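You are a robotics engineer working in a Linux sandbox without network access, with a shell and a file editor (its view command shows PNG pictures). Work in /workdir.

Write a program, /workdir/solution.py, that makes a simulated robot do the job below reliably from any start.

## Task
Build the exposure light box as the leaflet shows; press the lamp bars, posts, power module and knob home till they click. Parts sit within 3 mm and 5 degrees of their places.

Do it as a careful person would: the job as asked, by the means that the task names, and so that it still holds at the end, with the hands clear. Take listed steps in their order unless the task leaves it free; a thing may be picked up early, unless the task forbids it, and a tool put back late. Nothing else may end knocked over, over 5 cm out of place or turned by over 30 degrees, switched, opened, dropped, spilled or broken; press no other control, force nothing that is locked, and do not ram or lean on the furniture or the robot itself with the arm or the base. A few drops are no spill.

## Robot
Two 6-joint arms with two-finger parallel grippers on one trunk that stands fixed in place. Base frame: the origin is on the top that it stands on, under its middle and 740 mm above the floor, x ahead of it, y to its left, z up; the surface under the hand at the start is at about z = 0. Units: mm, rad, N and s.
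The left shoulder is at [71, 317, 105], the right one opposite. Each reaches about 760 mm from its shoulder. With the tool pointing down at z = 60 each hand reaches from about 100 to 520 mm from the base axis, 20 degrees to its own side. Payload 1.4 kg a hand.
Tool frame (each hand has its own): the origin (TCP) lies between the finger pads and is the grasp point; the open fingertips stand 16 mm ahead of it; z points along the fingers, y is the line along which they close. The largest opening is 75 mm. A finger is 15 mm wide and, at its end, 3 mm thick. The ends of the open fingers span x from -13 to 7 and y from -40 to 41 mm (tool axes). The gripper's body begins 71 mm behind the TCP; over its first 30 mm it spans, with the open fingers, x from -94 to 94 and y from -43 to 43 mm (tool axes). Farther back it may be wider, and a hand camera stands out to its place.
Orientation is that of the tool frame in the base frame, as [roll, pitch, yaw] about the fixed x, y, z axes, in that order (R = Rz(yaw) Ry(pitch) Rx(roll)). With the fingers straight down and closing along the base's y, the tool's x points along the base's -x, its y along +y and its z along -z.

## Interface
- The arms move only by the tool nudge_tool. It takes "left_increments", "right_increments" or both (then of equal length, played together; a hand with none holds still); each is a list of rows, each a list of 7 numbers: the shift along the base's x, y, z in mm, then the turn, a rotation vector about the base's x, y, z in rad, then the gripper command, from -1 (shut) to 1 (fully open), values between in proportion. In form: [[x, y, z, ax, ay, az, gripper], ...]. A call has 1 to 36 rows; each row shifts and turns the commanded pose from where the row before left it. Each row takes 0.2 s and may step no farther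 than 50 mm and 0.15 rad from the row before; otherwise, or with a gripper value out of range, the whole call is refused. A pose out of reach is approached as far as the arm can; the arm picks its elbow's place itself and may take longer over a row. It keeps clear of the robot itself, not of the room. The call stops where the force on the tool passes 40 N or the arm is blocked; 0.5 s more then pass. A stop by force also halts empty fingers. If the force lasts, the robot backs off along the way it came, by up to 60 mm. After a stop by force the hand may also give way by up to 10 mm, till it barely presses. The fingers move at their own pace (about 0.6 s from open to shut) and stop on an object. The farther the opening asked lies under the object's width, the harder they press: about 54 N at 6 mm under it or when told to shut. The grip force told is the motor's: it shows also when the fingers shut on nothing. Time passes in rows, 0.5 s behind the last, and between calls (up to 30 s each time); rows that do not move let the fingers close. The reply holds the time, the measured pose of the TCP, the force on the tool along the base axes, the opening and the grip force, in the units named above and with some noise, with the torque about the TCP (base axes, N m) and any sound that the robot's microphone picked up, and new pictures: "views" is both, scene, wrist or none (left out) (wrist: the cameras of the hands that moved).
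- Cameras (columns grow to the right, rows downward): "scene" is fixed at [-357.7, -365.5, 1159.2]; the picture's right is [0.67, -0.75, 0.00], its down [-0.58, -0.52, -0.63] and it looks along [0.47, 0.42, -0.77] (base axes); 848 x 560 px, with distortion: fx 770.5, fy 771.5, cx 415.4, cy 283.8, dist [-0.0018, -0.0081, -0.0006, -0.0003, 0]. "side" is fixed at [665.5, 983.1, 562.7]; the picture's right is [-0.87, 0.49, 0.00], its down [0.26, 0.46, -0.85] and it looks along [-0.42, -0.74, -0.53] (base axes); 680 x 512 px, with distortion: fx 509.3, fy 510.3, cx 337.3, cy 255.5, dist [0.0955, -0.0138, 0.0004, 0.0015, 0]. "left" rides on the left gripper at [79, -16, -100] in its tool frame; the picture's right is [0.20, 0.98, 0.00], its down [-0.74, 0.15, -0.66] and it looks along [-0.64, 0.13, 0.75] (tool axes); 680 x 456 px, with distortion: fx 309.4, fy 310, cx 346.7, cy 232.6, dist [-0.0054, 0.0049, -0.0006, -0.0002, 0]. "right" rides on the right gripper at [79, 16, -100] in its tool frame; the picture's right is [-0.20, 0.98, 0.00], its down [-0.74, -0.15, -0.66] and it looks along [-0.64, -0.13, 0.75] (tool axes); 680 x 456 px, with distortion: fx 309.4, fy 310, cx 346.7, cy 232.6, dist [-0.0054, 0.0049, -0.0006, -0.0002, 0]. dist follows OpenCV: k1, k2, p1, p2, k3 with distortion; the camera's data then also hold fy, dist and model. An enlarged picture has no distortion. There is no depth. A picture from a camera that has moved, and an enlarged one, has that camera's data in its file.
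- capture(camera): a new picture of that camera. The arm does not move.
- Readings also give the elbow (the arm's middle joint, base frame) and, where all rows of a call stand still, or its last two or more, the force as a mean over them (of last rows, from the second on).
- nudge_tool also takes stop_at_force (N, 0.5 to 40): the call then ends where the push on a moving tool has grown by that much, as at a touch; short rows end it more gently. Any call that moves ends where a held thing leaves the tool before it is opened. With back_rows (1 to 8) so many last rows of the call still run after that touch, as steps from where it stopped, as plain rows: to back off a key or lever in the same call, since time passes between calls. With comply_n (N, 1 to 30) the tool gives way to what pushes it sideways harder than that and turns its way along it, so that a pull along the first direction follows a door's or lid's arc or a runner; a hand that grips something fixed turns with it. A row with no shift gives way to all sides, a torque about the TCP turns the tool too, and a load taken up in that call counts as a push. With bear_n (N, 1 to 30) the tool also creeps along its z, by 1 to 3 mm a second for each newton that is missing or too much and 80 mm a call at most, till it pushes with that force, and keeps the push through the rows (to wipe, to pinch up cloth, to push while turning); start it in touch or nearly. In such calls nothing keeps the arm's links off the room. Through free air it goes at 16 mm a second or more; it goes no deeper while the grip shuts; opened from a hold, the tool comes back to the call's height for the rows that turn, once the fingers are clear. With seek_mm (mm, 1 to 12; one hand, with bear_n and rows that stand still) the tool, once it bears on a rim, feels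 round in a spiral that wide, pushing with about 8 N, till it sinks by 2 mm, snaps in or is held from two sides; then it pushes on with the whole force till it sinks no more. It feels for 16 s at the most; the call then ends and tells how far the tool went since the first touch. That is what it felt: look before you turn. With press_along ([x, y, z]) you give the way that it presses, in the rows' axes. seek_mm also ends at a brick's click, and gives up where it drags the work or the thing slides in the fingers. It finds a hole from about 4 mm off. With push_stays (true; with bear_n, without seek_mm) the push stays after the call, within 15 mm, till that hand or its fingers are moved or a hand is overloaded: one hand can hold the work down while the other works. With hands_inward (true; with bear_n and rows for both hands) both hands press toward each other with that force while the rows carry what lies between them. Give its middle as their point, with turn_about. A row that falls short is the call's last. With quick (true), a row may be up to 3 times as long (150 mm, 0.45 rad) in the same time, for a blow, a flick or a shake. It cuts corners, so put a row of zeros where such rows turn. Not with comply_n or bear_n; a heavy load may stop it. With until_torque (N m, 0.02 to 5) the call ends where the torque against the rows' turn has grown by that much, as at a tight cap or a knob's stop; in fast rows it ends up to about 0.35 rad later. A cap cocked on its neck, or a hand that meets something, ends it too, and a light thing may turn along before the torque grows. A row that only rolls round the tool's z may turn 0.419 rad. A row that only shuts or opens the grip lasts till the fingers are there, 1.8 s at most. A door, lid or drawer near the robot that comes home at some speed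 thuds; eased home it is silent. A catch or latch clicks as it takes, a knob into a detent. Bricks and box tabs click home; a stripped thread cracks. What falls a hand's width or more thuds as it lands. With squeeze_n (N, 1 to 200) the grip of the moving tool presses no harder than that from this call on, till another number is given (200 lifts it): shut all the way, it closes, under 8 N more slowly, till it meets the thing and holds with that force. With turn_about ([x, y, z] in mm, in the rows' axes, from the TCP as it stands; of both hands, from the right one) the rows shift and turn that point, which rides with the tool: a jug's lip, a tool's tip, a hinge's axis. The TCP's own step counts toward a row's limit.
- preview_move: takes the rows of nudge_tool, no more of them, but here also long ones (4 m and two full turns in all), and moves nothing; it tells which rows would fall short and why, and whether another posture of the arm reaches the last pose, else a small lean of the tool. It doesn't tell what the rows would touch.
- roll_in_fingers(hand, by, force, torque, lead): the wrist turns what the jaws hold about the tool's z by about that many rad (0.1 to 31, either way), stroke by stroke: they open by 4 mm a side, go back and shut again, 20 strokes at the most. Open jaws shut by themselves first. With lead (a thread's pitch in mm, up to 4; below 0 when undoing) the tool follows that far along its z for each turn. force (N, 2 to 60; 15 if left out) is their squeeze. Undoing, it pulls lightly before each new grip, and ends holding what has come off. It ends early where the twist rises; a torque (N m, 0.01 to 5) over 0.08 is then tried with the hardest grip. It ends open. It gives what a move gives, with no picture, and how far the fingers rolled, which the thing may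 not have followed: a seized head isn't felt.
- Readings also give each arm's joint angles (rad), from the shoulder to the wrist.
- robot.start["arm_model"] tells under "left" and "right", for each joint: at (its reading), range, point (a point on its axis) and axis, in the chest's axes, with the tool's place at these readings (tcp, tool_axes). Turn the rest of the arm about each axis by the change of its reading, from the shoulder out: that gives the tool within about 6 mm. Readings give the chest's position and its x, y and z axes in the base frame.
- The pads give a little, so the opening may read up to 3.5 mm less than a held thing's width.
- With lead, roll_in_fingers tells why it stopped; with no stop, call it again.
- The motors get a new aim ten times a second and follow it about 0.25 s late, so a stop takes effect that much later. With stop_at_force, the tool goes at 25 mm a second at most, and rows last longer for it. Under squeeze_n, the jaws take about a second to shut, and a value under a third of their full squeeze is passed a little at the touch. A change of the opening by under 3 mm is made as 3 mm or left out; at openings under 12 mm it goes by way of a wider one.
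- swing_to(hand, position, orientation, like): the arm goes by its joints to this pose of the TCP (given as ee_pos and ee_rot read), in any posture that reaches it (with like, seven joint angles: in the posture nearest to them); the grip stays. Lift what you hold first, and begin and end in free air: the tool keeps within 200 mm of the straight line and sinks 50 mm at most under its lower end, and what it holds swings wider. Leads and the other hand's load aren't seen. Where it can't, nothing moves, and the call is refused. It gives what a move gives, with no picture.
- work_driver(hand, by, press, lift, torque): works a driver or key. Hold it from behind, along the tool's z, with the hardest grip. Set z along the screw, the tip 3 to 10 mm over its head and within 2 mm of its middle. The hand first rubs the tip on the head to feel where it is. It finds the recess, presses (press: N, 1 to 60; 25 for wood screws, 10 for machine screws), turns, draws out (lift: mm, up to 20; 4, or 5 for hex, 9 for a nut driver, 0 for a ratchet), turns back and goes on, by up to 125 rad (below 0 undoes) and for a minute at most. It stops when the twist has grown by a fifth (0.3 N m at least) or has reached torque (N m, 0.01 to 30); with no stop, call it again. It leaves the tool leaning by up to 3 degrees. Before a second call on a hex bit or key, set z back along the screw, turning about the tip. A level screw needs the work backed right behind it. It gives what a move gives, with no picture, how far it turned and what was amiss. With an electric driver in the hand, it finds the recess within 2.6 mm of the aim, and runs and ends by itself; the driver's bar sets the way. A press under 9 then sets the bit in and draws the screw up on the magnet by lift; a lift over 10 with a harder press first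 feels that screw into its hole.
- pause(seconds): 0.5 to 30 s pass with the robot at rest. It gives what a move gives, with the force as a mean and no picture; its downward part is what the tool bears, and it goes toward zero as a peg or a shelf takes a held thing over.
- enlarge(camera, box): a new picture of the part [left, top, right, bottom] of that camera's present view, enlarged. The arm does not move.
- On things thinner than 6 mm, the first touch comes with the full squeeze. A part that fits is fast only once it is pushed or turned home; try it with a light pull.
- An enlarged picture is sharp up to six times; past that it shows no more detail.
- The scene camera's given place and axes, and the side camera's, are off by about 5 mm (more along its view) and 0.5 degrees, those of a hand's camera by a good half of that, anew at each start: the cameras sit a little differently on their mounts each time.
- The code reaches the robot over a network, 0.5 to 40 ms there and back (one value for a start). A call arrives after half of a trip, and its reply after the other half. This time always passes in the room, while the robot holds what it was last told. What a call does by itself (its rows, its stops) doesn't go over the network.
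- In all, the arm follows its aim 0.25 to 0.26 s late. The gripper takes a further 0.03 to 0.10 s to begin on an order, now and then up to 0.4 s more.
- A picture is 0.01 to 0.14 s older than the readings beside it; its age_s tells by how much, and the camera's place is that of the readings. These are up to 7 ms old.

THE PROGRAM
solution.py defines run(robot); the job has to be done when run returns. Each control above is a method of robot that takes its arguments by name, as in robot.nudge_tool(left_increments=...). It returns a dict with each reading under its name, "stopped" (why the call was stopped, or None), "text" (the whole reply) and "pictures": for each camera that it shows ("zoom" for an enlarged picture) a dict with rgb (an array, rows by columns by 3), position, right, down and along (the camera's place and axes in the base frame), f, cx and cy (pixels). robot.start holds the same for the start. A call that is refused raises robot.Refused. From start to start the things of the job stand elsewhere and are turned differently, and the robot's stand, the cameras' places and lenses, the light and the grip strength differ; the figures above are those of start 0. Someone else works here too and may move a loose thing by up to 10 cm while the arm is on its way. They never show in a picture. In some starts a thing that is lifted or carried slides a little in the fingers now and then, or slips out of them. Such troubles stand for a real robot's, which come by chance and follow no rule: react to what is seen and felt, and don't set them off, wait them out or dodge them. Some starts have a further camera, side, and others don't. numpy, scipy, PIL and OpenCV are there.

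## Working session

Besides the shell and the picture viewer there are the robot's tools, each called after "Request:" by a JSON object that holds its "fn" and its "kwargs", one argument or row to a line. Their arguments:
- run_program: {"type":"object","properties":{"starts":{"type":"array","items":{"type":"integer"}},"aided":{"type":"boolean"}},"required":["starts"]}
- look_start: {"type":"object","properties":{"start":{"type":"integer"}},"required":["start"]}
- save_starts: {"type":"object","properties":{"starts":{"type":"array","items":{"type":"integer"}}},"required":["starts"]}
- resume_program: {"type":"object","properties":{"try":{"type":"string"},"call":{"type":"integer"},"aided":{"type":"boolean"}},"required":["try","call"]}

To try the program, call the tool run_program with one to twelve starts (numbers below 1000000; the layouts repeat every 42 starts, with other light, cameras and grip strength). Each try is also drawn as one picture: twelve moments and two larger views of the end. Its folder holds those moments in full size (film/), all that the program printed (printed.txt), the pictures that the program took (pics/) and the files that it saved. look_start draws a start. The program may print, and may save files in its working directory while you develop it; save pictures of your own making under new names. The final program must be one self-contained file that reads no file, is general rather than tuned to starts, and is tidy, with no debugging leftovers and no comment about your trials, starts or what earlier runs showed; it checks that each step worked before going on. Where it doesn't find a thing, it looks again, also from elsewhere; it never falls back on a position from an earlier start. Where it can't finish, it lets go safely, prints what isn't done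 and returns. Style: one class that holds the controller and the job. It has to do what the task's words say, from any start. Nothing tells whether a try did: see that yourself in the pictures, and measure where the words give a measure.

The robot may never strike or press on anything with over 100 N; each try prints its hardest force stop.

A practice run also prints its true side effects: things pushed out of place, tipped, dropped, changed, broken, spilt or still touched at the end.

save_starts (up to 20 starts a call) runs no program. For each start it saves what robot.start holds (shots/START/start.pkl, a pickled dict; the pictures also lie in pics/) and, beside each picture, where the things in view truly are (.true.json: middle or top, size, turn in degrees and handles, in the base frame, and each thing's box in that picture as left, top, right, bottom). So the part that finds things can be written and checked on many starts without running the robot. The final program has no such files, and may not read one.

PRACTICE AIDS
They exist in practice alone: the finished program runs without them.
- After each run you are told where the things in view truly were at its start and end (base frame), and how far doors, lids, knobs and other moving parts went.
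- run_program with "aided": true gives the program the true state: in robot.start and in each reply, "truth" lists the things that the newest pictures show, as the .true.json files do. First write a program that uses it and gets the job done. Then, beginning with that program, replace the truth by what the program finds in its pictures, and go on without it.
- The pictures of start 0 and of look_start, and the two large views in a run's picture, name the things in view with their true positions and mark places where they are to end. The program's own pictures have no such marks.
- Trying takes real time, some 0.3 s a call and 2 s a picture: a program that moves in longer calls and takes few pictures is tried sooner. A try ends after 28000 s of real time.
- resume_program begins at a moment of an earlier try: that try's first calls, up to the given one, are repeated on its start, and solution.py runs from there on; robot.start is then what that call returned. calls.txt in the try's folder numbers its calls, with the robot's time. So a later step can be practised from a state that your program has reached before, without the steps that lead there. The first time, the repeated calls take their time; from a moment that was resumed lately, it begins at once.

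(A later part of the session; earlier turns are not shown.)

View /workdir/m1.png

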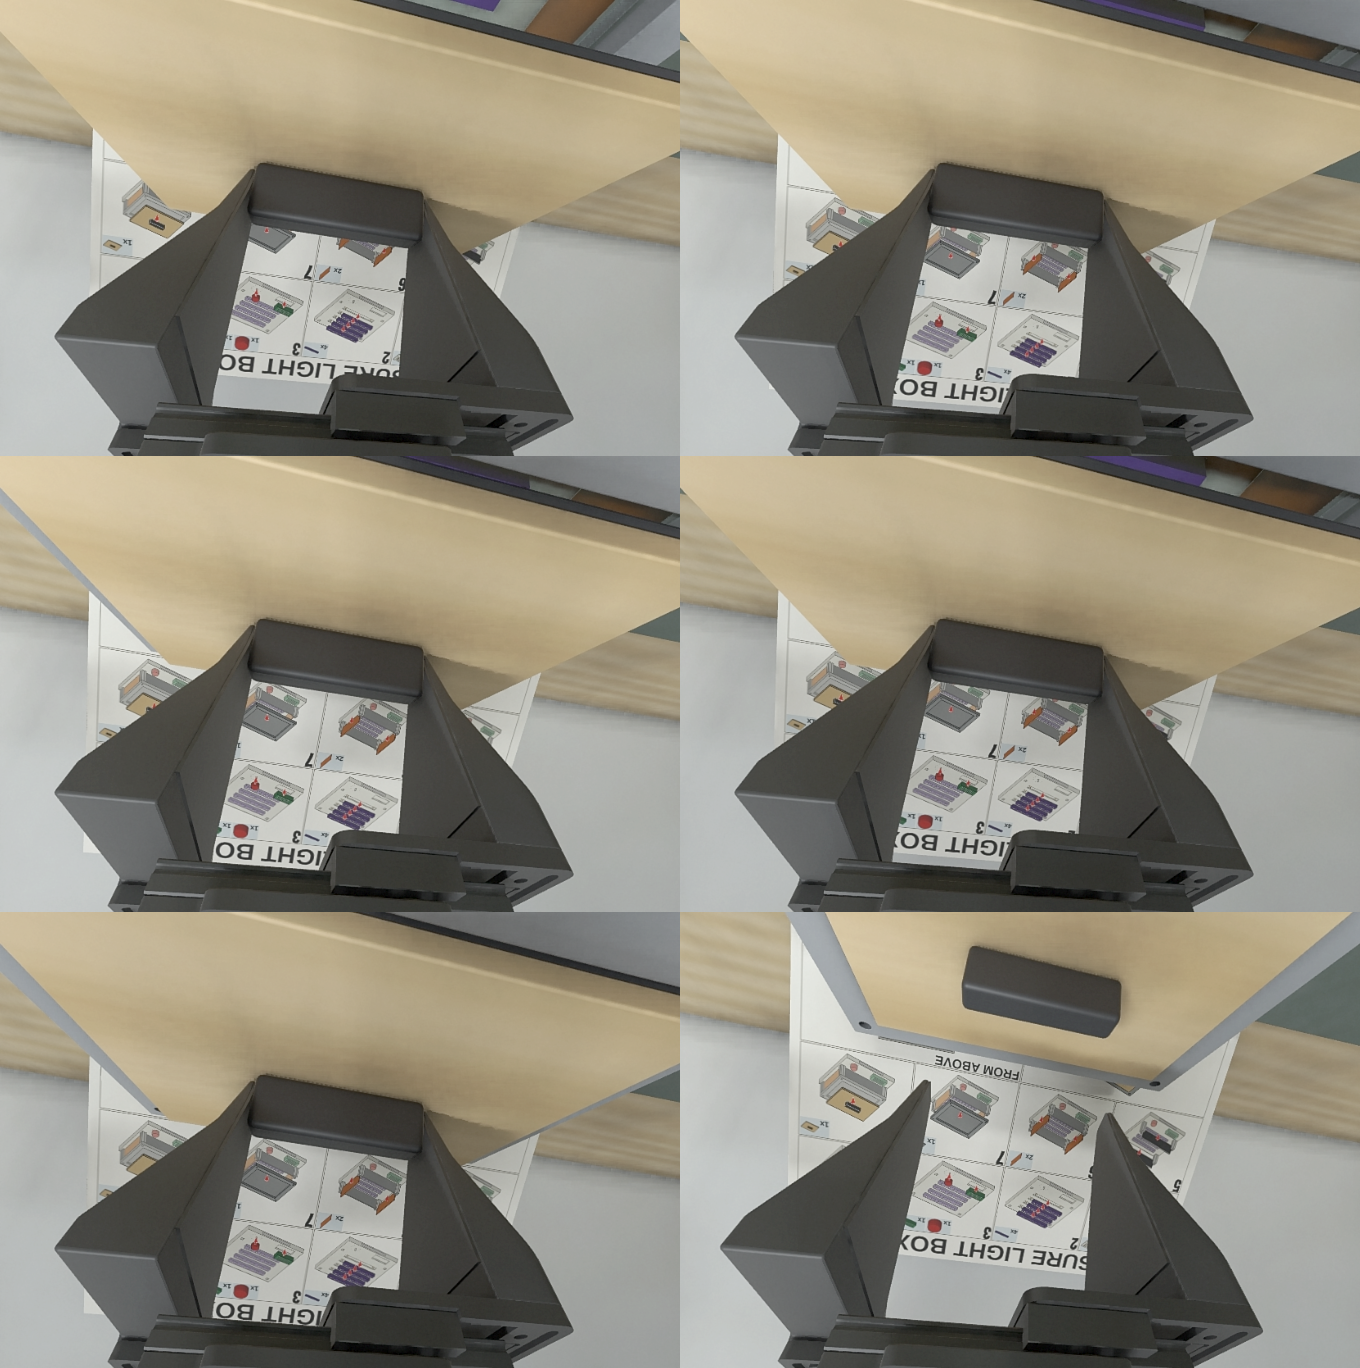

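Request:
{"fn": "run_program", "kwargs": {
  "starts": [36,37,38,39,40,41],
  "aided": false
}}

```text
start 36: the program ran to its end; ended at 2357 s after 2093 calls; force stops 0; side effects: none; picture: runs/039_start36/film.png
truly, at the start (base frame, mm): short wall middle [297.0, 539.0, 41.0], turned -96.0 degrees; short wall middle [331.0, 535.0, 41.0], turned -96.0 degrees; long wall middle [365.0, 531.0, 41.0], turned -96.0 degrees; long wall middle [399.0, 527.0, 41.0], turned -96.0 degrees; glass top middle [516.0, 514.0, 17.0], turned -96.0 degrees; pressure lid middle [472.0, -30.0, 28.0], turned -96.0 degrees; lamp bar middle [172.0, -50.0, 14.0], turned 175.0 degrees; lamp bar middle [282.0, -3.0, 17.0], turned -96.0 degrees; lamp bar middle [243.0, -106.0, 17.0], turned -10.0 degrees; lamp bar middle [370.0, -13.0, 17.0], turned -96.0 degrees; corner post middle [255.0, -146.0, 52.0], turned -96.0 degrees; corner post middle [309.0, -152.0, 52.0], turned -96.0 degrees; corner post middle [364.0, -158.0, 52.0], turned -96.0 degrees; corner post middle [419.0, -164.0, 52.0], turned -96.0 degrees; power module middle [170.0, 430.0, 12.0], turned 118.0 degrees; timer knob middle [274.0, 179.0, 19.0], turned -96.0 degrees
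truly, at the end (base frame, mm): short wall middle [487.0, 332.0, 63.0], turned 174.0 degrees; short wall middle [464.0, 123.0, 63.0], turned 174.0 degrees; long wall middle [556.0, 217.0, 63.0], turned 84.0 degrees; long wall middle [396.0, 237.0, 63.0], turned 84.0 degrees; glass top middle [476.0, 227.0, 101.0], turned -97.0 degrees; pressure lid middle [475.0, 227.0, 118.0], turned -96.0 degrees; lamp bar middle [529.0, 221.0, 36.0], turned -96.0 degrees; lamp bar middle [493.0, 225.0, 36.0], turned 84.0 degrees; lamp bar middle [422.0, 233.0, 36.0], turned -96.0 degrees; lamp bar middle [458.0, 229.0, 36.0], turned 84.0 degrees; corner post middle [567.0, 322.0, 62.0], turned -7.0 degrees; corner post middle [543.0, 114.0, 62.0], turned -7.0 degrees; corner post middle [408.0, 340.0, 62.0], turned -7.0 degrees; corner post middle [384.0, 131.0, 62.0], turned -7.0 degrees; power module middle [362.0, 295.0, 38.0], turned -96.0 degrees; timer knob middle [348.0, 171.0, 44.0], turned -100.0 degrees
Mishap: the lamp bar is not where it was
Mishap: the long wall does not go into its seat
Mishap: the long wall does not go into its seat
Mishap: the long wall does not go into its seat
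Mishap: the long wall does not go into its seat
Mishap: the left arm was stopped: stopped in row 3 (left hand): the held thing left the tool; the commanded pose is now the measured one
The light box is built.

start 37: the program ran to its end; ended at 1216 s after 959 calls; force stops 0; side effects: none; picture: runs/039_start37/film.png
truly, at the start (base frame, mm): short wall middle [299.0, 612.0, 41.0], turned -99.0 degrees; short wall middle [332.0, 607.0, 41.0], turned -99.0 degrees; long wall middle [366.0, 602.0, 41.0], turned -99.0 degrees; long wall middle [400.0, 597.0, 41.0], turned -99.0 degrees; glass top middle [516.0, 579.0, 17.0], turned -99.0 degrees; pressure lid middle [452.0, 38.0, 28.0], turned -99.0 degrees; lamp bar middle [188.0, -103.0, 17.0], turned 79.0 degrees; lamp bar middle [524.0, -188.0, 8.0], turned -179.0 degrees; lamp bar middle [308.0, 65.0, 17.0], turned -99.0 degrees; lamp bar middle [351.0, 58.0, 17.0], turned -99.0 degrees; corner post middle [231.0, -70.0, 52.0], turned -99.0 degrees; corner post middle [286.0, -79.0, 52.0], turned -99.0 degrees; corner post middle [340.0, -87.0, 52.0], turned -99.0 degrees; corner post middle [395.0, -95.0, 52.0], turned -99.0 degrees; power module middle [185.0, 102.0, 17.0], turned 98.0 degrees; timer knob middle [249.0, 98.0, 19.0], turned 2.0 degrees
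truly, at the end (base frame, mm): short wall middle [481.0, 398.0, 63.0], turned 171.0 degrees; short wall middle [450.0, 191.0, 63.0], turned 172.0 degrees; long wall middle [545.0, 283.0, 63.0], turned -99.0 degrees; long wall middle [386.0, 305.0, 63.0], turned -98.0 degrees; glass top middle [466.0, 294.0, 101.0], turned -99.0 degrees; pressure lid middle [466.0, 294.0, 118.0], turned -99.0 degrees; lamp bar middle [448.0, 297.0, 36.0], turned -99.0 degrees; lamp bar middle [412.0, 302.0, 36.0], turned -99.0 degrees; lamp bar middle [519.0, 286.0, 36.0], turned -99.0 degrees; lamp bar middle [483.0, 291.0, 36.0], turned -99.0 degrees; corner post middle [560.0, 386.0, 62.0], turned -10.0 degrees; corner post middle [529.0, 178.0, 62.0], turned -9.0 degrees; corner post middle [402.0, 410.0, 62.0], turned -99.0 degrees; corner post middle [371.0, 202.0, 62.0], turned -99.0 degrees; power module middle [355.0, 366.0, 38.0], turned 81.0 degrees; timer knob middle [336.0, 243.0, 44.0], turned 13.0 degrees
The light box is built.

start 38: the program ran to its end; ended at 1303 s after 1017 calls; force stops 0; side effects: none; picture: runs/039_start38/film.png
truly, at the start (base frame, mm): short wall middle [286.0, 564.0, 41.0], turned -95.0 degrees; short wall middle [320.0, 561.0, 41.0], turned -95.0 degrees; long wall middle [354.0, 558.0, 41.0], turned -95.0 degrees; long wall middle [388.0, 555.0, 41.0], turned -95.0 degrees; glass top middle [505.0, 545.0, 17.0], turned -95.0 degrees; pressure lid middle [476.0, 1.0, 28.0], turned -95.0 degrees; lamp bar middle [243.0, 26.0, 17.0], turned -95.0 degrees; lamp bar middle [124.0, -17.0, 8.0], turned -105.0 degrees; lamp bar middle [330.0, 18.0, 17.0], turned -95.0 degrees; lamp bar middle [374.0, 15.0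, 17.0], turned -95.0 degrees; corner post middle [263.0, -122.0, 52.0], turned -95.0 degrees; corner post middle [318.0, -126.0, 52.0], turned -95.0 degrees; corner post middle [372.0, -131.0, 52.0], turned -95.0 degrees; corner post middle [427.0, -135.0, 52.0], turned -95.0 degrees; power module middle [191.0, 447.0, 12.0], turned -113.0 degrees; timer knob middle [176.0, 120.0, 10.0], turned -31.0 degrees
truly, at the end (base frame, mm): short wall middle [481.0, 363.0, 63.0], turned 175.0 degrees; short wall middle [464.0, 153.0, 63.0], turned 175.0 degrees; long wall middle [553.0, 250.0, 63.0], turned -95.0 degrees; long wall middle [393.0, 265.0, 63.0], turned 85.0 degrees; glass top middle [474.0, 257.0, 101.0], turned -95.0 degrees; pressure lid middle [473.0, 258.0, 118.0], turned -95.0 degrees; lamp bar middle [527.0, 253.0, 36.0], turned -95.0 degrees; lamp bar middle [491.0, 256.0, 36.0], turned -95.0 degrees; lamp bar middle [455.0, 259.0, 36.0], turned 85.0 degrees; lamp bar middle [419.0, 262.0, 36.0], turned 85.0 degrees; corner post middle [562.0, 355.0, 62.0], turned -6.0 degrees; corner post middle [544.0, 146.0, 62.0], turned -6.0 degrees; corner post middle [402.0, 369.0, 62.0], turned -6.0 degrees; corner post middle [384.0, 159.0, 62.0], turned -5.0 degrees; power module middle [358.0, 322.0, 38.0], turned 85.0 degrees; timer knob middle [348.0, 198.0, 44.0], turned 71.0 degrees
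The light box is built.

start 39: the program ran to its end; ended at 861 s after 330 calls; force stops 0; side effects: none; picture: runs/039_start39/film.png
truly, at the start (base frame, mm): short wall middle [212.0, 9.0, 41.0], turned -81.0 degrees; short wall middle [246.0, 15.0, 41.0], turned -81.0 degrees; long wall middle [279.0, 20.0, 41.0], turned -81.0 degrees; long wall middle [313.0, 25.0, 41.0], turned -81.0 degrees; glass top middle [479.0, 125.0, 17.0], turned 30.0 degrees; pressure lid middle [533.0, -491.0, 28.0], turned -81.0 degrees; lamp bar middle [190.0, -603.0, 8.0], turned -101.0 degrees; lamp bar middle [629.0, -736.0, 8.0], turned -18.0 degrees; lamp bar middle [387.0, -510.0, 17.0], turned -81.0 degrees; lamp bar middle [430.0, -503.0, 17.0], turned -81.0 degrees; corner post middle [355.0, -662.0, 52.0], turned -81.0 degrees; corner post middle [409.0, -653.0, 52.0], turned -81.0 degrees; corner post middle [463.0, -644.0, 52.0], turned -81.0 degrees; corner post middle [518.0, -635.0, 52.0], turned -81.0 degrees; power module middle [266.0, -220.0, 21.0], turned -81.0 degrees; timer knob middle [137.0, -125.0, 10.0], turned -141.0 degrees
truly, at the end (base frame, mm): short wall middle [212.0, 9.0, 41.0], turned -81.0 degrees; short wall middle [246.0, 15.0, 41.0], turned -81.0 degrees; long wall middle [279.0, 20.0, 41.0], turned -81.0 degrees; long wall middle [313.0, 25.0, 41.0], turned -81.0 degrees; glass top middle [479.0, 125.0, 17.0], turned 30.0 degrees; pressure lid middle [533.0, -491.0, 28.0], turned -81.0 degrees; lamp bar middle [521.0, -235.0, 36.0], turned 99.0 degrees; lamp bar middle [629.0, -736.0, 8.0], turned -18.0 degrees; lamp bar middle [485.0, -241.0, 36.0], turned 99.0 degrees; lamp bar middle [450.0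, -246.0, 36.0], turned 99.0 degrees; corner post middle [355.0, -662.0, 52.0], turned -81.0 degrees; corner post middle [409.0, -653.0, 52.0], turned -81.0 degrees; corner post middle [463.0, -644.0, 52.0], turned -81.0 degrees; corner post middle [518.0, -635.0, 52.0], turned -81.0 degrees; power module middle [266.0, -220.0, 21.0], turned -81.0 degrees; timer knob middle [137.0, -125.0, 10.0], turned -141.0 degrees
Mishap: the lamp bar is not where it was
Mishap: no arm could take a lamp bar as it lay
Mishap: no fingertip gets at the lamp bar
Mishap: no fingertip gets at the lamp bar
Mishap: no fingertip gets at the lamp bar
Mishap: no fingertip gets at the lamp bar
Mishap: no fingertip gets at the lamp bar
Mishap: no fingertip gets at the lamp bar
Mishap: no fingertip gets at the lamp bar
Mishap: no fingertip gets at the lamp bar
Mishap: no fingertip gets at the lamp bar
Mishap: no fingertip gets at the lamp bar
Mishap: no fingertip gets at the lamp bar
Not fitted: lamp bar, power module, timer knob, corner post, corner post, corner post, corner post, long wall, long wall, short wall, short wall, glass top, pressure lid

start 40: the program ran to its end; ended at 1351 s after 992 calls; force stops 0; side effects: none; picture: runs/039_start40/film.png
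truly, at the start (base frame, mm): short wall middle [84.0, 593.0, 41.0], turned -78.0 degrees; short wall middle [117.0, 600.0, 41.0], turned -78.0 degrees; long wall middle [150.0, 608.0, 41.0], turned -78.0 degrees; long wall middle [183.0, 615.0, 41.0], turned -78.0 degrees; glass top middle [332.0, 731.0, 17.0], turned 137.0 degrees; pressure lid middle [430.0, 110.0, 28.0], turned -78.0 degrees; lamp bar middle [199.0, 66.0, 17.0], turned -78.0 degrees; lamp bar middle [242.0, 75.0, 17.0], turned -78.0 degrees; lamp bar middle [283.0, -157.0, 13.0], turned 63.0 degrees; lamp bar middle [328.0, 94.0, 17.0], turned -78.0 degrees; corner post middle [262.0, -69.0, 52.0], turned -78.0 degrees; corner post middle [315.0, -58.0, 52.0], turned -78.0 degrees; corner post middle [369.0, -46.0, 52.0], turned -78.0 degrees; corner post middle [423.0, -34.0, 52.0], turned -78.0 degrees; power module middle [69.0, 99.0, 12.0], turned -160.0 degrees; timer knob middle [275.0, 111.0, 19.0], turned -9.0 degrees
truly, at the end (base frame, mm): short wall middle [330.0, 458.0, 63.0], turned -168.0 degrees; short wall middle [373.0, 252.0, 63.0], turned -168.0 degrees; long wall middle [430.0, 372.0, 63.0], turned -78.0 degrees; long wall middle [273.0, 338.0, 63.0], turned 102.0 degrees; glass top middle [352.0, 354.0, 101.0], turned 102.0 degrees; pressure lid middle [351.0, 355.0, 118.0], turned -78.0 degrees; lamp bar middle [405.0, 366.0, 36.0], turned -78.0 degrees; lamp bar middle [369.0, 358.0, 36.0], turned -78.0 degrees; lamp bar middle [299.0, 343.0, 36.0], turned 102.0 degrees; lamp bar middle [334.0, 351.0, 36.0], turned 102.0 degrees; corner post middle [408.0, 474.0, 62.0], turned 12.0 degrees; corner post middle [452.0, 269.0, 62.0], turned 12.0 degrees; corner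 post middle [252.0, 440.0, 62.0], turned 12.0 degrees; corner post middle [296.0, 235.0, 62.0], turned 12.0 degrees; power module middle [223.0, 383.0, 38.0], turned 103.0 degrees; timer knob middle [249.0, 261.0, 44.0], turned 102.0 degrees
The light box is built.

start 41: the program ran to its end; ended at 1514 s after 1113 calls; force stops 0; side effects: none; picture: runs/039_start41/film.png
truly, at the start (base frame, mm): short wall middle [297.0, 418.0, 41.0], turned -99.0 degrees; short wall middle [331.0, 413.0, 41.0], turned -99.0 degrees; long wall middle [364.0, 408.0, 41.0], turned -99.0 degrees; long wall middle [398.0, 403.0, 41.0], turned -99.0 degrees; glass top middle [545.0, 418.0, 17.0], turned 167.0 degrees; pressure lid middle [450.0, -156.0, 28.0], turned -99.0 degrees; lamp bar middle [164.0, -122.0, 14.0], turned -159.0 degrees; lamp bar middle [262.0, -123.0, 17.0], turned -99.0 degrees; lamp bar middle [238.0, -216.0, 17.0], turned 172.0 degrees; lamp bar middle [349.0, -136.0, 17.0], turned -99.0 degrees; corner post middle [229.0, -265.0, 52.0], turned -99.0 degrees; corner post middle [283.0, -273.0, 52.0], turned -99.0 degrees; corner post middle [338.0, -281.0, 52.0], turned -99.0 degrees; corner post middle [392.0, -289.0, 52.0], turned -99.0 degrees; power module middle [279.0, 183.0, 21.0], turned -99.0 degrees; timer knob middle [221.0, -12.0, 19.0], turned 165.0 degrees
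truly, at the end (base frame, mm): short wall middle [479.0, 204.0, 63.0], turned 171.0 degrees; short wall middle [448.0, -4.0, 63.0], turned 171.0 degrees; long wall middle [385.0, 112.0, 63.0], turned 81.0 degrees; long wall middle [543.0, 87.0, 63.0], turned 81.0 degrees; glass top middle [464.0, 100.0, 101.0], turned 81.0 degrees; pressure lid middle [464.0, 101.0, 118.0], turned -99.0 degrees; lamp bar middle [517.0, 92.0, 36.0], turned -99.0 degrees; lamp bar middle [481.0, 97.0, 36.0], turned -99.0 degrees; lamp bar middle [410.0, 108.0, 36.0], turned -99.0 degrees; lamp bar middle [446.0, 102.0, 36.0], turned -99.0 degrees; corner post middle [558.0, 191.0, 62.0], turned -10.0 degrees; corner post middle [400.0, 215.0, 62.0], turned -8.0 degrees; corner post middle [369.0, 8.0, 62.0], turned -9.0 degrees; corner post middle [527.0, -16.0, 62.0], turned -99.0 degrees; power module middle [353.0, 172.0, 38.0], turned -98.0 degrees; timer knob middle [335.0, 48.0, 44.0], turned -169.0 degrees
The light box is built.
```

View /workdir/runs/039_start39/film.png

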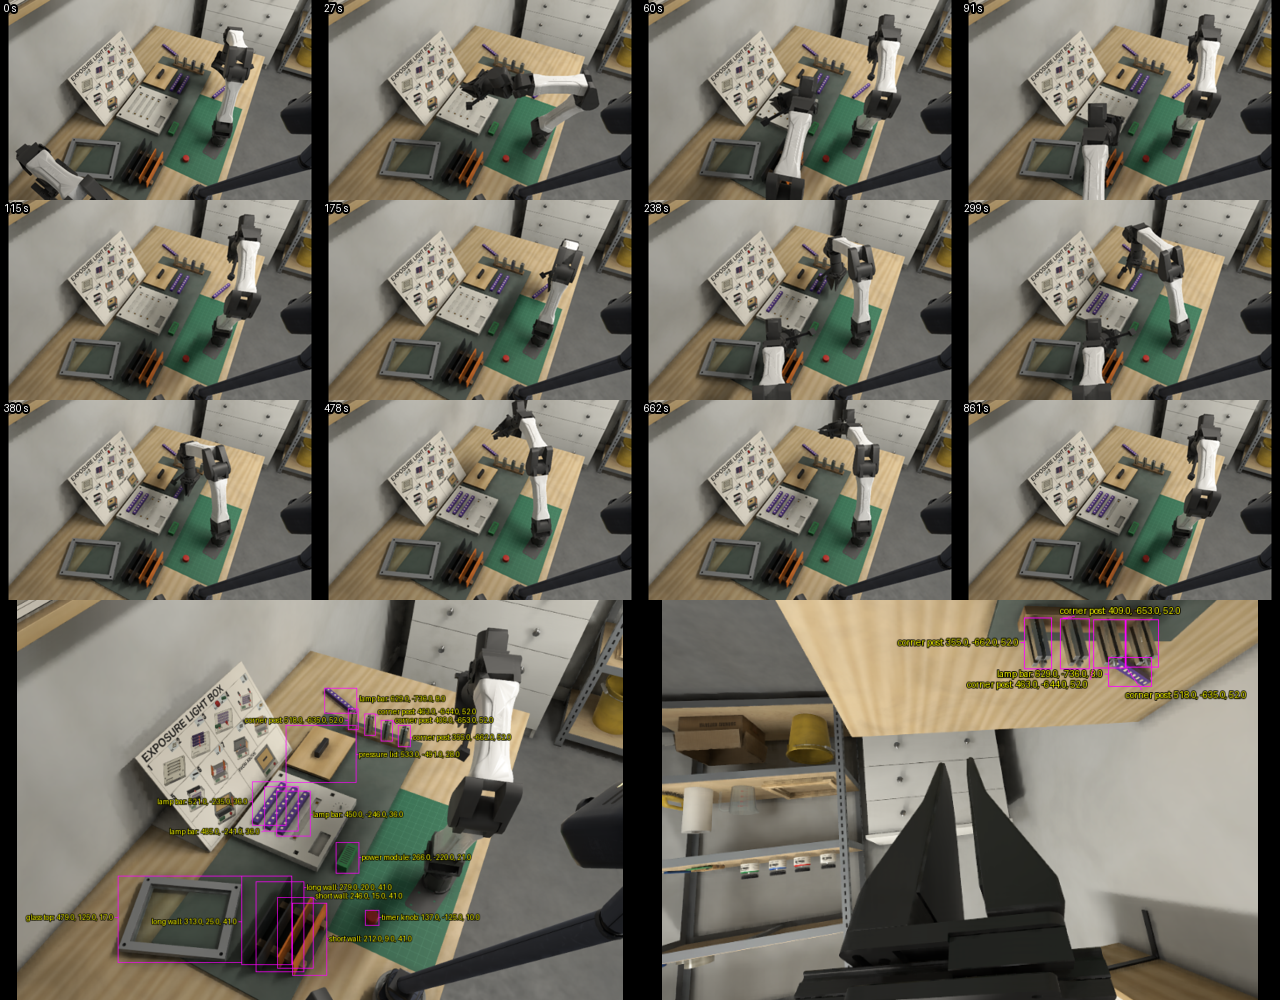

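```bash
cd /workdir; cat src/p_plan.py
```

```text
    # ------------------------------------------------------------ planning

    def relays(self, sort, part, count):
        """Random free and level places where a part can be set down to be taken anew."""
        spots = skin([solid(0, -170, 0, 0, 1200, 420)], 20)[::2]
        far = np.min([np.linalg.norm(spots - carry(self.stand, foot), axis=1) for foot in ARM_FOOT.values()], 0)
        central, found = np.linalg.norm(spots - self.stand[:3, 3], axis=1), []
        for x, y, _ in self.random.permutation(spots[(far > 170) & (far < 560) & (central > 150)]):
            if len(found) >= count:
                break
            rest = sort.rests[self.random.integers(len(sort.rests)) * (self.random.random() < 0.4)]
            T = flat(x, y, 0, self.random.uniform(0, 2 * np.pi)) @ rest
            P = carry(T, skin(sort.hull, 22, 6))
            under = ground(P)
            if np.ptp(under) == 0 and under[0] < PLATE_TOP:
                P[:, 2] = under[0] + 12
                if body_distance(P[None], 0, self.bodies(part)[2:])[0] > 14:
                    found.append(shifted(T, EZ * under[0]))
        return found

    def stops(self, sort, parts, seat, relays, twists):
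        """The poses at which a hand may take or put a part on its way, with what each costs.

        Each belongs to a place, of which 0 is the seat. With a twist, the fingers meet the part askew and right it.
        """
        found = []

        def add(place, T, rise, take=np.inf, put=np.inf, part=None, twist=np.zeros(3)):
            found.extend(Record(place=place, pose=T @ turn, seat=seat @ turn, rise=rise, take=take, put=put,
                                part=part, twist=twist) for turn in sort.turns)

        for tilt in sort.tilts:
            add(0, tilted(sort, shifted(seat, EZ * sort.entry), EX, tilt), 6, put=25 * tilt + 0.5 * (tilt > 0))
        for (k, part), (roll, yaw) in itertools.product(enumerate(parts, 1), twists):
            if abs(yaw) <= sort.skew:
                add(k, part.pose, 22, take=25 * abs(roll) + 14 * abs(yaw), part=part, twist=np.array([roll, 0, yaw]))
        for k, T in enumerate(relays, 1 + len(parts)):
            add(k, T, 15, take=0, put=3.5 + 2 * (T[2, 2] < 0.7) + np.linalg.norm(T[:2, 3]) / 700)
        return found

    def reach_costs(self, arm, stops, grasps, widths):
        """For each stop and grasp, the cost of the arm's posture, and how far the hand stays above the ground.

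        Postures like those in which something went wrong cost more.
        """
        tools = np.array([tools_at(s.pose, grasps, s.twist) for s in stops])
        rise, floor = np.array([(s.rise, min(ground(s.pose[:3, 3]), s.pose[2, 3])) for s in stops]).T
        room, twist = self.solve(arm, tools)[1], np.array([s.twist for s in stops])
        i, j = np.nonzero(room > 0.025)
        raised, up, height = tools[i, j], tools[i, j, 2], np.zeros(room.shape)
        raised[:, 2, 3] += rise[i]
        room[i, j] = np.minimum(room[i, j], self.solve(arm, raised)[1])
        balls = up[:, :3] @ HAND[:, :3].T + np.outer(up[:, 1] * opening_for(widths[j], twist[i]) / 2, HAND[:, 4])
        height[i, j] = (balls - HAND[:, 3]).min(1, initial=60) + up[:, 3] - floor[i]
        failed = sum(np.exp(-(((tools - T) / (0.45, 0.45, 0.45, 25)) ** 2).sum((2, 3))) for T in arm.setbacks)
        cost = 0.15 / (np.abs(room) + 0.1) + 0.6 * (1 + tools[..., 2, 2]) + 1.5 * failed ** 2
        return np.where(room > 0.025, cost, np.inf), height

    def plan(self, sort, seat, holder=None):
        """The next move of the cheapest way to bring a part of a sort to its seat; a part once taken goes first.

        Gives the arm, its grasp, the stop to take the part at (None if the holder has it already), and either the stop
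        to put it at or a meeting with the other hand. Gives None if there is no way.
        """
        parts = [p for p in self.parts if p.kind is sort and p.pose is not None and p.seat is None and not holder]
        begun, fresh = ([p for p in parts if (p is self.in_work) == taken] for taken in (True, False))
        in_the_way = any(ground(carry(p.pose, sort.skin)).max() == PLATE_TOP for p in begun)
        groups = [[]] if holder else filter(None, (begun, fresh * (not in_the_way)))
        moves = (planner(sort, seat, group, holder) for group in groups
                 for planner in (self.plan_by_table, self.plan_by_air))
        return next(filter(None, moves), None)

    def plan_by_table(self, sort, seat, parts, holder):
        """Plans a way straight to the seat, or by way of relays on the table."""
        arms, grasps, widths, costs = list(self.arms.values()), sort.grasps, sort.widths, sort.costs
        mover = holder.part if holder else parts[0] if len(parts) == 1 else None
        if holder:
            grasps, widths, costs = np.r_[grasps, [inv(holder.hold)]], np.r_[widths, holder.width], np.r_[costs, np.inf]
        for count, twists, enough in ((0, TWISTS[:1], 8), (60, TWISTS, 25), (200, TWISTS, 99)):
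            stops = self.stops(sort, parts, seat, self.relays(sort, mover, count * sort.stands), twists)
            place, take, put = np.array([(s.place, s.take, s.put) for s in stops]).T
            reach, clear = np.concatenate([[self.reach_costs(arm, stops[i:i + 50], grasps, widths) for arm in arms]
                                           for i in range(0, len(stops), 50)], 2).swapaxes(0, 1)
            a, s, g = np.nonzero((reach < np.inf) & (clear > 0.3))
            reach, clear, place = reach[a, s, g], clear[a, s, g], place[s].astype(int)
            checked = np.zeros(len(reach), bool)
            while True:
                cost = reach + np.where(clear > 0.3, 1.5 / (np.abs(clear) + 0.5), np.inf)
                to_go = np.r_[0, np.full(len(stops), np.inf)]
                for _ in range(4):
                    putting, holding = cost + put[s] + to_go[place], np.full((2, len(grasps)), np.inf)
                    np.minimum.at(holding, (a, g), putting)
                    taking = cost + take[s] + costs[g] + holding[a, g]
                    np.minimum.at(to_go, place, taking)
                first = (a == arms.index(holder)) & (g == len(grasps) - 1) if holder else place <= len(parts)
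                totals = np.where(first, putting if holder else taking, np.inf)
                if totals.min(initial=np.inf) > enough:
                    break
                way = [totals.argmin()]
                while place[way[-1]]:
                    last = way[-1]
                    if len(way) % 2 == bool(holder):
                        way.append(np.where(place == place[last], taking, np.inf).argmin())
                    else:
                        way.append(np.where((a == a[last]) & (g == g[last]), putting, np.inf).argmin())
                k = next((k for k in way if not checked[k]), None)
                if k is None:
                    trace('plan', sort.name, totals.min(), [(arms[a[k]].name, stops[s[k]].pose[:3, 3].round().tolist(), round(np.degrees(np.arccos(-(stops[s[k]].pose @ grasps[g[k]])[2, 2].clip(-1, 1)))), round(clear[k], 1), round(stops[s[k]].put, 1) if stops[s[k]].part is None else stops[s[k]].twist.tolist()) for k in way])
                    return Record(arm=arms[a[way[0]]], take=None if holder else stops[s[way[0]]],
                                  put=stops[s[way[not holder]]], grasp=grasps[g[way[0]]], width=widths[g[way[0]]])
                row = np.flatnonzero((a == a[k]) & (s == s[k]))
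                clear[row], checked[row] = self.hand_room(arms[a[k]], stops[s[k]], mover,
                                                          grasps[g[row]], widths[g[row]]), True
        return None

    def plan_by_air(self, sort, seat, parts, holder):
        """Plans a way on which one hand passes the part to the other, and perhaps gets it back."""
        grasps = (sort.turns[:, None] @ sort.grasps).reshape(-1, 4, 4)
        widths, costs = np.tile([sort.widths, sort.costs], len(sort.turns))
        stops, mover = self.stops(sort, parts, seat, [], TWISTS)[::len(sort.turns)], holder.part if holder else None
        taking, putting, options = {}, {}, []
        for arm in self.arms.values():
            reach, clear = self.reach_costs(arm, stops, grasps, widths)
            for stop, row, some in zip(stops, clear, (reach < np.inf) & (clear > 0.3)):
                row[some] = self.hand_room(arm, stop, mover, grasps[some], widths[some])
            cost = reach + np.where(clear > 0.3, 1.5 / (np.abs(clear) + 0.5), np.inf) + costs
            taking[arm.name] = cost + [[stop.take] for stop in stops]
            putting[arm.name] = (cost + [[stop.put] for stop in stops]).min(0)

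        def pick(cost):
            return [g for g in np.argsort(cost + 3 * self.random.random(len(cost)))[:24] if cost[g] < np.inf]

        for arm in [holder] if holder else self.arms.values():
            first, last = taking[arm.name], putting[arm.name]
            starts = [(first[:, g].min(), stops[first[:, g].argmin()], grasps[g], widths[g])
                      for g in pick(first.min(0))]
            starts += [(0, None, inv(arm.hold), arm.width)] if holder else []
            onward = np.min([putting[self.other(arm).name]]
                            + [costs + passing_costs(grasps[g], widths[g], grasps, widths) + last[g]
                               for g in pick(last) * bool(starts)], 0)
            for cost, stop, grasp, width in starts:
                total = cost + passing_costs(grasp, width, grasps, widths) + onward
                options += [(total[g], Record(arm=arm, take=stop, put=None, grasp=grasp, width=width), g)
                            for g in pick(total)[:24 if holder else 4]]
        for total, move, g in sorted(options, key=lambda option: option[0]):
            move.meeting = self.meeting(move, sort, mover, grasps[g], widths[g])
            if move.meeting:
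                trace('plan air', sort.name, total, move.arm.name, [(carry(G, PAD).round().tolist(), G[:3, 2].round(1).tolist()) for G in (move.grasp, grasps[g])], move.take and move.take.twist, move.meeting.joints)
                return move
        return None

    def meeting(self, move, sort, mover, grasp, width):
        """The posture in which the hand of a move best offers its part to a grasp of the other hand, if any."""
        giver, taker, bodies = move.arm, self.other(move.arm), self.bodies(mover)
        q = self.random.uniform((0, -0.6, -0.9, -1.2, -1.3, -1.8), (1.5, 1.1, 1.2, 1.35, 1.3, 1.8), (40000, 6))
        q[:, 0] *= -SIDE[giver.name]
        q = q[box_distance(tool_pose(giver.name, q)[:, :3, 3], np.array(MEETING_ROOM)) < 0]
        offers = self.tool(giver, q)
        tools = offers @ inv(move.grasp) @ grasp
        (p, room), before = self.solve(taker, tools), self.solve(taker, tools @ pose(-EZ * 80))
        after = self.solve(giver, offers @ pose(-EZ * 80))
        room = np.min([room, before[1], after[1], *[(wrist_radius(r) - 90) / 200 for r in (before[0], after[0])]], 0)
        cost = 0.3 / room.clip(0.01) + 0.6 * (offers + tools)[:, 2, 2] + offers[:, 2, 3] / 100
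        few = np.argsort(cost)[:300]
        P, r, _ = self.balls(giver, q[few], move.width + PLAY)
        Q, links = self.balls(taker, p[few], width + PLAY)[0], slice(len(HAND), None)
        clear = np.min([self.clearance(giver, q[few], move.width, bodies, carry(inv(move.grasp), sort.skin), True),
                        self.clearance(giver, after[0][few], move.width, bodies, alone=True),
                        self.clearance(taker, before[0][few], width, bodies, alone=True),
                        self.clearance(taker, p[few], width, bodies, alone=True),
                        ball_distance(P[:, links], r[links], Q, r), ball_distance(Q[:, links], r[links], P, r)], 0)
        few = few[(clear > 25) & (room[few] > 0.08)]
        return Record(joints=q[few[0]], grasp=grasp, width=width) if len(few) else None

    def hand_room(self, arm, stop, mover, grasps, widths):
        """How far an arm stays from everything when it comes down to a stop and works its fingers, for each grasp."""
        bodies, least = self.bodies(stop.part, mover), np.full(len(grasps), 60.0)
        at, above, sunk = (tools_at(T, grasps, stop.twist)
                           for T in (stop.pose, stop.pose, pose(stop.seat[:3, 3], stop.pose[:3, :3])))
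        above[:, :3, 3] += 45 * (way_out(stop.pose @ grasps) if stop.part else EZ)
        for T, width in itertools.product([at, above] + [sunk] * (stop.place == 0), np.unique(widths)):
            some = widths == width
            q, room = self.solve(arm, T[some])
            clear = self.clearance(arm, q, opening_for(width, stop.twist), bodies, alone=True)
            if stop.part and T is at:
                clear = np.minimum(clear, body_distance(hand_at(self.tool(arm, q), width), HAND[:, 3], bodies[2:]))
            least[some] = np.minimum(least[some], np.where(room > 0.025, clear, 60 if T is above else -99))
        return least
```

```bash
cd /workdir && cat src/q_handle.py
```

```text
    # ------------------------------------------------------------ taking and putting

    def eased(self, arm, T):
        """The tool pose T, leant just so far that it is well within reach."""
        axis = unit(np.cross(T[:3, 3] - carry(arm.stand, ARM_FOOT[arm.name]), EZ))
        angles = np.array(sorted(np.linspace(-0.6, 0.6, 121), key=abs))
        options = np.array([turned(T, np.r_[0, 0, 0, axis * angle], carry(T, PAD)) for angle in angles])
        return options[np.argmax(np.minimum(self.solve(arm, options)[1], 0.015))]

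    def rise(self, arm, height, pace=15):
        self.straight(arm, shifted(self.tool(arm), EZ * height), pace)

    def back_off(self, arm):
        """Raises a hand that is low and close to anything."""
        for _ in range(2):
            if self.room_for(arm, self.joints(arm)[None], True)[0] < 20 and self.tool(arm)[2, 3] < 190:
                self.rise(arm, 35)

    def come_over(self, arm, T, height, out=EZ):
        """Brings the tool from anywhere to a height above a pose, or out from it in another direction."""
        self.travel(arm, self.solve(arm, self.eased(arm, shifted(T, out * height)))[0])

    def inspect(self, arm, part, T):
        """Looks at a part closely from near the tool pose T, and corrects its pose. Tells whether that is sure."""
        sort, near = part.kind, self.solve(arm, self.eased(arm, shifted(T, EZ * 70)))[0]
        points = carry(part.pose, skin(sort.hull, 30, 6))

        def worth(q, seen, sight):
            far = np.linalg.norm(sight.mean(1), axis=1)
            return seen.mean(1) ** 3 / np.maximum(far, 200) * np.exp(-np.linalg.norm(q - near, axis=1))

        self.post(arm, self.vantage(arm, points[::len(points) // 40 + 1], worth, 30, near, part)[0])
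        shots, bodies = self.pictures([arm.name], points, 15), self.bodies(part)
        guesses = [part.pose] if part.studied or len(sort.rests) < 4 or not sort.stands else alikes(sort, part.pose)
        fits = [examine(sort.form, guess, shots, bodies, CLOSELY) for guess in guesses]
        fit = max(fits, key=credit)
        trace('inspect', sort.name, [round(f.evidence) for f in fits], fit.share, fit.colour, fit.views, 'moved', told(motion(part.pose, fit.pose)), 'true', off(self, sort, fit.pose))
        sure = convincing(fit) and fit is fits[0] and (part.studied or fit.pose[2, 2] > 0.8)
        if sure:
            part.pose, part.seen_by = fit.pose, arm
        return sure

    def relocate(self, arm, part, T):
        """Looks at a part from near the tool pose T, and looks for it if it doesn't lie as expected."""
        if not self.inspect(arm, part, T):
            self.find(part)

    def widest(self, arm, part, q, least):
        """The opening, of some mm over the least, that keeps the fingers clear of all but the part."""
        room = lambda opening: min(self.clearance(arm, q[None], opening, self.bodies(part), alone=True)[0], 3)
        return max(np.minimum(least + np.arange(8, -1, -2), FULL_OPEN), key=room)

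    def straddle(self, arm, part, T, out):
        """Brings the open fingers round a part to the tool pose T from one direction, corrected by a last look."""
        height, pad, trim = self.depth(part, T, out), carry(T, PAD), np.zeros(3)
        self.come_over(arm, T, height + 27, out)
        self.settle(arm, shifted(T, out * (height + 12)), out=out)
        fit = self.sight(arm, part)
        if not convincing(fit):
            raise RuntimeError(f'the {part.kind.name} is not where it was')
        seen = self.eye(arm.name) @ fit.seen[arm.name] if arm.name in fit.seen else fit.pose
        moved = carry(seen @ inv(part.pose), pad) - pad
        T = shifted(T, moved - 0.5 * out * (moved @ out))
        for _ in range(4):
            self.settle(arm, shifted(T, trim + out * (height + 5)), (0.5,), out)
            self.straight(arm, shifted(T, trim), 6, force=0)
            miss = carry(self.tool(arm), PAD) - carry(T, PAD)
            trace('at grasp', miss)
            if miss @ out < 5:
                return
            trim += np.cross(np.cross(out, self.random.normal(size=3) * 0.7 - 0.4 * miss.clip(-3, 3)), out)
            self.straight(arm, shifted(T, out * (height + 10)), rest=0, force=0)
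        raise RuntimeError(f'the fingers do not get round the {part.kind.name}')

    def grip(self, arm, part, T, how, twist, out):
        """Shuts the fingers on a part at the tool pose T; how holds the grasp and its width.

        Fingers that get only their very tips on it, or meet a heavy part askew, bear down so as not to ride over it.
        """
        opening = self.widest(arm, part, self.solve(arm, T)[0], opening_for(how.width, twist))
        self.fingers(arm, opening, 1)
        self.straddle(arm, part, T, out)
        if twist.any() and part.kind.heavy:
            self.bear(arm, 4)
        elif min(box_distance(carry(how.grasp, PAD), box) for box in part.kind.hull) > 1:
            self.bear(arm, 2)
        self.fingers(arm, 0, 6, squeeze_n=200)
        trace('shut', arm.opening, told(motion(T, self.tool(arm))))
        if arm.lead.any():
            self.bear(arm, 0)
        if not max(how.width - 4, 1.5) < arm.opening < how.width + 2 + 20 * np.linalg.norm(twist):
            self.fingers(arm, opening, 4)
            self.straight(arm, shifted(T, out * (self.depth(part, T, out) + 15)), 8)
            raise RuntimeError(f'the fingers missed the {part.kind.name}')
        arm.part, arm.width, arm.grasp, arm.mishaps = part, how.width, how.grasp, 0
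        self.in_work, part.studied = part, False
        arm.hold = arm.lie = inv(how.grasp)

    def take(self, move):
        """Grips a part and lifts it."""
        arm, part, twist = move.arm, move.take.part, move.take.twist
        part.seen_by = None
        T = tools_at(move.take.pose, move.grasp[None], twist)[0]
        self.grip(arm, part, T, move, twist, way_out(move.take.pose @ move.grasp))
        if part.kind.heavy and (twist.any() or np.abs(carry(move.grasp, PAD)[:2]).min() > 1):
            arm.hold = inv(self.tool(arm)) @ move.take.pose
            return self.haul(arm)
        self.rise(arm, move.take.rise, 8)
        self.rise(arm, 25)
        self.sight_hold(arm)

    def hand_over(self, giver, meeting):
        """Passes the held part to the other hand in the air."""
        taker, part = self.other(giver), giver.part
        self.travel(giver, meeting.joints, rest=2)
        self.watch(taker, part)
        self.sight_hold(giver)
        T = part.pose @ meeting.grasp
        self.grip(taker, part, T, meeting, np.zeros(3), -T[:3, 2])
        self.let_go(giver, -self.tool(giver)[:3, 2], 25)
        self.sight_hold(taker)

    def haul(self, arm):
        """Slides a part that is too heavy for the grip on it to where it can be taken better, and lets go."""
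        sort, tool, bodies = arm.part.kind, self.tool(arm), self.bodies(arm.part)[2:]
        slide = lambda d: np.array([turned(tool, d * share, carry(tool, PAD)) for share in np.linspace(0, 1, 10)])
        outline, grasps = skin(sort.hull, 12), (sort.turns[:, None] @ sort.grasps).reshape(-1, 4, 4)

        def cost(d):
            (q, room), poses = self.solve(arm, slide(d)), slide(d) @ arm.hold
            P = np.array([carry(T, outline) for T in poses])
            clear = self.clearance(arm, q, arm.opening, bodies), body_distance(P, 0, bodies, 5.0)
            if (room[1:].min() < 0.015 or np.diff(ground(P).max(1)).max() > 0
                    or any(c.min() < min(c[0], 5) - 0.5 for c in clear)):
                return np.inf
            q, room = self.solve(arm, poses[-1] @ grasps)
            room = np.minimum(room, self.solve(arm, shifted(poses[-1], EZ * 25) @ grasps)[1]) - 0.05
            costs = np.tile(sort.costs, len(sort.turns)) + 0.15 / (room.clip(0) + 0.1) - 20 * room.clip(None, 0)
            few = np.argsort(costs)[:12]
            clear = self.clearance(arm, q[few], opening_for(arm.width), bodies, alone=True)
            return (costs[few] + 3 / clear.clip(0.5)).min() + abs(d[5])

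        best = np.inf, np.zeros(6)
        for scale in np.geomspace(1.3, 0.2, 400):
            d = best[1] + scale * self.random.normal(size=6) * (50, 50, 0, 0, 0, 0.25)
            best = min(best, (cost(d), d), key=lambda option: option[0])
        trace('haul', told(best[1]), best[0])
        self.follow(arm, paced(arm.name, self.solve(arm, slide(best[1]))[0], 5), force=0.5)
        self.release(arm, at_rest(sort, self.tool(arm) @ arm.hold))

    def poke(self, part, strokes):
        """Takes shut fingertips along the first stroke that an arm can make. Gives the arm and the stroke's shift.

        A stroke is a spot close to a part, and a shift that leads onto the part.
        """
        leans = self.random.normal(size=(3000, 3)) * (0.2, 0.2, 0) * self.random.choice((1, 1, 2.5), (3000, 1))
        spins = about(2, self.random.uniform(-np.pi, np.pi, len(leans))) @ rot(EY * np.pi)
        tools = np.array([pose(-R @ TIP, R) for R in Rotation.from_rotvec(leans).as_matrix() @ spins])

        def best(arm, spot, shift):
            q, room = self.solve(arm, np.array([pose(spot + shift * share) @ tools for share in np.linspace(0, 1, 6)]))
            cost = 0.15 / (room.min(0).clip(-0.02) + 0.021) + 4 * (leans ** 2).sum(1)
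            cost += 100 * abs(press_lead(q[0])).max(1)
            few = np.argsort(cost)[:300]
            clear = [self.clearance(arm, row[few], 0, self.bodies(part if k else None)[2:], alone=True)
                     for k, row in enumerate(q)]
            cost = cost[few] + 8 / np.min(clear, 0).clip(0.01)
            return cost.min(), arm, pose(spot) @ tools[few[cost.argmin()]]

        for spot, shift in strokes:
            cost, arm, T = min((best(arm, spot, shift) for arm in self.arms.values()), key=lambda option: option[0])
            if cost < 12:
                self.fingers(arm, 0, 4)
                self.come_over(arm, T, 30)
                self.settle(arm, shifted(T, EZ * 15 * (shift[2] == 0)))
                self.straight(arm, T, 6, force=0)
                self.straight(arm, shifted(T, shift), 4, force=0)
                trace('poke', arm.name, cost, spot, shift, told(motion(shifted(T, shift), self.tool(arm))), np.degrees(np.arccos(-T[2, 2])))
                return arm, shift
        raise RuntimeError(f'no fingertip gets at the {part.kind.name}')

    def shove(self, part):
        """Pushes a part that can't be gripped where it lies out into the open, and finds it again."""
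        sort, bodies, middle = part.kind, self.bodies(part), carry(part.pose, part.kind.middle)
        outline, feet = carry(part.pose, skin(sort.hull, 12)), carry(self.stand, list(ARM_FOOT.values()))

        def badness(shift):
            P = outline + np.linspace(0, 1, 12)[:, None, None] * shift
            clear, far = body_distance(P, 0, bodies, 0.0), abs(np.linalg.norm(feet - middle - shift, axis=1) - 380)
            if clear.min() < clear[0] - 1.5 or (abs(P[-1] - TABLE[:3]) + 30 > TABLE[3:])[:, :2].any():
                return np.inf
            free = body_distance(P[-1, :, None], 0, bodies[2:], 30.0).mean()
            return max(far.min(), 120) / 30 - free / 5 + np.linalg.norm(shift) / 150

        def behind(shift):
            free = free_share(middle - unit(shift) * 300, [middle], [(part.pose, sort.hull)], -12)
            return middle - unit(shift) * 300 * (1 - free) - EZ * np.clip(middle[2] - ground(middle) - 3, -1, 4)

        ways = unit(np.r_[part.pose[:3, :3].T, -part.pose[:3, :3].T, self.random.normal(size=(24, 3))] * (1, 1, 0))
        shifts = sorted((way * length for way in ways for length in (50, 85, 120, 160)), key=badness)
        arm, shift = self.poke(part, [(behind(shift), shift) for shift in shifts[:24] if badness(shift) < np.inf])
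        self.straight(arm, shifted(self.tool(arm), -unit(shift) * 8), 6, force=0)
        self.rise(arm, 50, 8)
        self.in_work, part.pose = part, shifted(part.pose, shift)
        self.find(part)

    def depth(self, part, T, out):
        """How far the fingertips of a tool at T have to go out of the way to be clear of a part."""
        P = carry(part.pose, part.kind.skin) - carry(T, PAD)
        return (P[np.linalg.norm(np.cross(P, out), axis=1) < 36] @ out).max(initial=0) + 7

    def sight(self, arm, part, learn=False):
        """Measures the pose of a part from where the hands are, and may refit the arm there. Gives the fit."""
        self.send(arm, [arm.aim])
        shots = self.pictures(SIDE, carry(part.pose, part.kind.skin), 35)
        fit = examine(part.kind.form, part.pose, shots, self.bodies(part), CLOSELY)
        trace('sight', fit.share, fit.colour, fit.views, 'reg', [s.note for s in shots], 'moved', told(motion(part.pose, fit.pose)), 'sd', told(fit.doubt), 'true', off(self, part.kind, fit.pose))
        for shot in shots:
            if learn and shot.name == arm.name and shot.evidence > 40:
                self.refit(arm, shot.pose, shot.doubt @ shot.doubt.T, shot.spot)
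        return fit

    def watch(self, arm, part):
        """Posts a free hand where its camera sees the part in the other hand, and from a new side."""
        points = carry(part.pose, skin(part.kind.hull[:1], 999))
        points = np.vstack([points + EZ * 3, points - EZ * 20])
        others = unit([points.mean(0) - self.eye(name)[:3, 3] for name in [*self.fixed, self.other(arm).name]])

        def worth(q, seen, sight):
            far, line = np.linalg.norm(sight.mean(1), axis=1), unit(sight.mean(1))
            apart = np.linalg.norm(np.cross(line[:, None], others), axis=2).min(1)
            return seen.mean(1) ** 3 * np.minimum(apart, 0.5) * np.clip(-line[:, 2], 0, 0.55) / (abs(far - 380) + 600)

        self.post(arm, self.vantage(arm, points, worth, 55, of=part, alone=False)[0])

    def sight_hold(self, arm):
        """Measures where the held part is, and how it lies in the fingers."""
        part, fits = arm.part, []
        self.send(arm, [arm.aim])
        shots = self.pictures(SIDE, carry(part.pose, part.kind.skin), 45)
        mount = inv(self.tool(arm)) @ self.eye(arm.name)
        tool = next((shot.pose @ inv(mount) for shot in shots if shot.name == arm.name), self.tool(arm))
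        grasp = arm.lie @ arm.grasp @ pose(PAD)
        square = np.r_[-EY * grasp[:3, 3], np.cross(grasp[:3, 1], EY) * (not part.kind.heavy)]
        guess = tool @ turned(arm.lie, square, grasp[:3, 3])
        askew = min(0.00025 * np.ptp(part.kind.skin[:, 1:], axis=0).max(), 0.02)
        for slide in (1.5, 4, 9):
            spread = (slide, 0.7, slide, askew, 0.022 * slide, min(2 * askew, 0.015))
            fits.append(examine(part.kind.form, guess, shots, self.bodies(part), spread, tool @ pose(PAD), arm.name))
            if fits[-1].share > 0.85:
                break
        fit = max(fits, key=lambda fit: fit.amount * (fit.share - 0.25))
        trace('hold', arm.opening, [round(f.share, 2) for f in fits], fit.colour, fit.views, 'reg', [s.note for s in shots], 'moved', told(motion(part.pose, fit.pose)), 'sd', told(fit.doubt), 'true', off(self, part.kind, fit.pose))
        if not convincing(fit, held=True):
            raise RuntimeError(f'the {part.kind.name} is not made out in the fingers')
        part.pose, arm.hold = fit.pose, inv(self.tool(arm)) @ fit.pose
        arm.lie = mount @ fit.seen[arm.name] if arm.name in fit.seen else arm.hold

    def let_go(self, arm, out, beyond):
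        """Opens the fingers and draws them off the part in one direction, and so far beyond it."""
        part, arm.part = arm.part, None
        self.fingers(arm, self.widest(arm, part, self.joints(arm), opening_for(arm.width)), 4, squeeze_n=200)
        tool = self.tool(arm)
        self.straight(arm, shifted(tool, out * (self.depth(part, tool, out) + beyond)), 8)

    def release(self, arm, T):
        """Lets go of the part, which stays at pose T, and draws the fingers up along their faces."""
        self.bear(arm, 0)
        arm.part.pose = T
        self.let_go(arm, way_out(self.tool(arm)), 5)
        self.rise(arm, 25)

    def put_down(self, arm, stop):
        """Sets the held part down on the table."""
        part, T = arm.part, stop.pose @ inv(arm.hold)
        self.come_over(arm, T, 25)
        self.settle(arm, shifted(T, EZ * 8), (1,))
        self.straight(arm, shifted(T, -EZ * 2), 4, force=0)
        self.release(arm, at_rest(part.kind, part.pose))

    def lay_aside(self, arm):
        """Sets the held part down on a free spot, leant as little as the grip on it allows."""
        part, grasp = arm.part, inv(arm.hold)
        spots = sorted(self.relays(part.kind, part, 150), key=lambda T: -T[2, 2])
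        for lean, T in itertools.product((0, 0.3, 0.6, 1), spots):
            T = tilted(part.kind, T, unit(np.cross(EZ, (T @ grasp)[:3, 2])), lean)
            stop = Record(place=1, pose=T, seat=T, part=None, twist=np.zeros(3))
            if self.hand_room(arm, stop, part, grasp[None], np.array([arm.width]))[0] > 0.5:
                trace('lay aside', lean, T[:3, 3], T[2, :3])
                return self.put_down(arm, stop)
        raise RuntimeError(f'there is no place to set the {part.kind.name} down')
```

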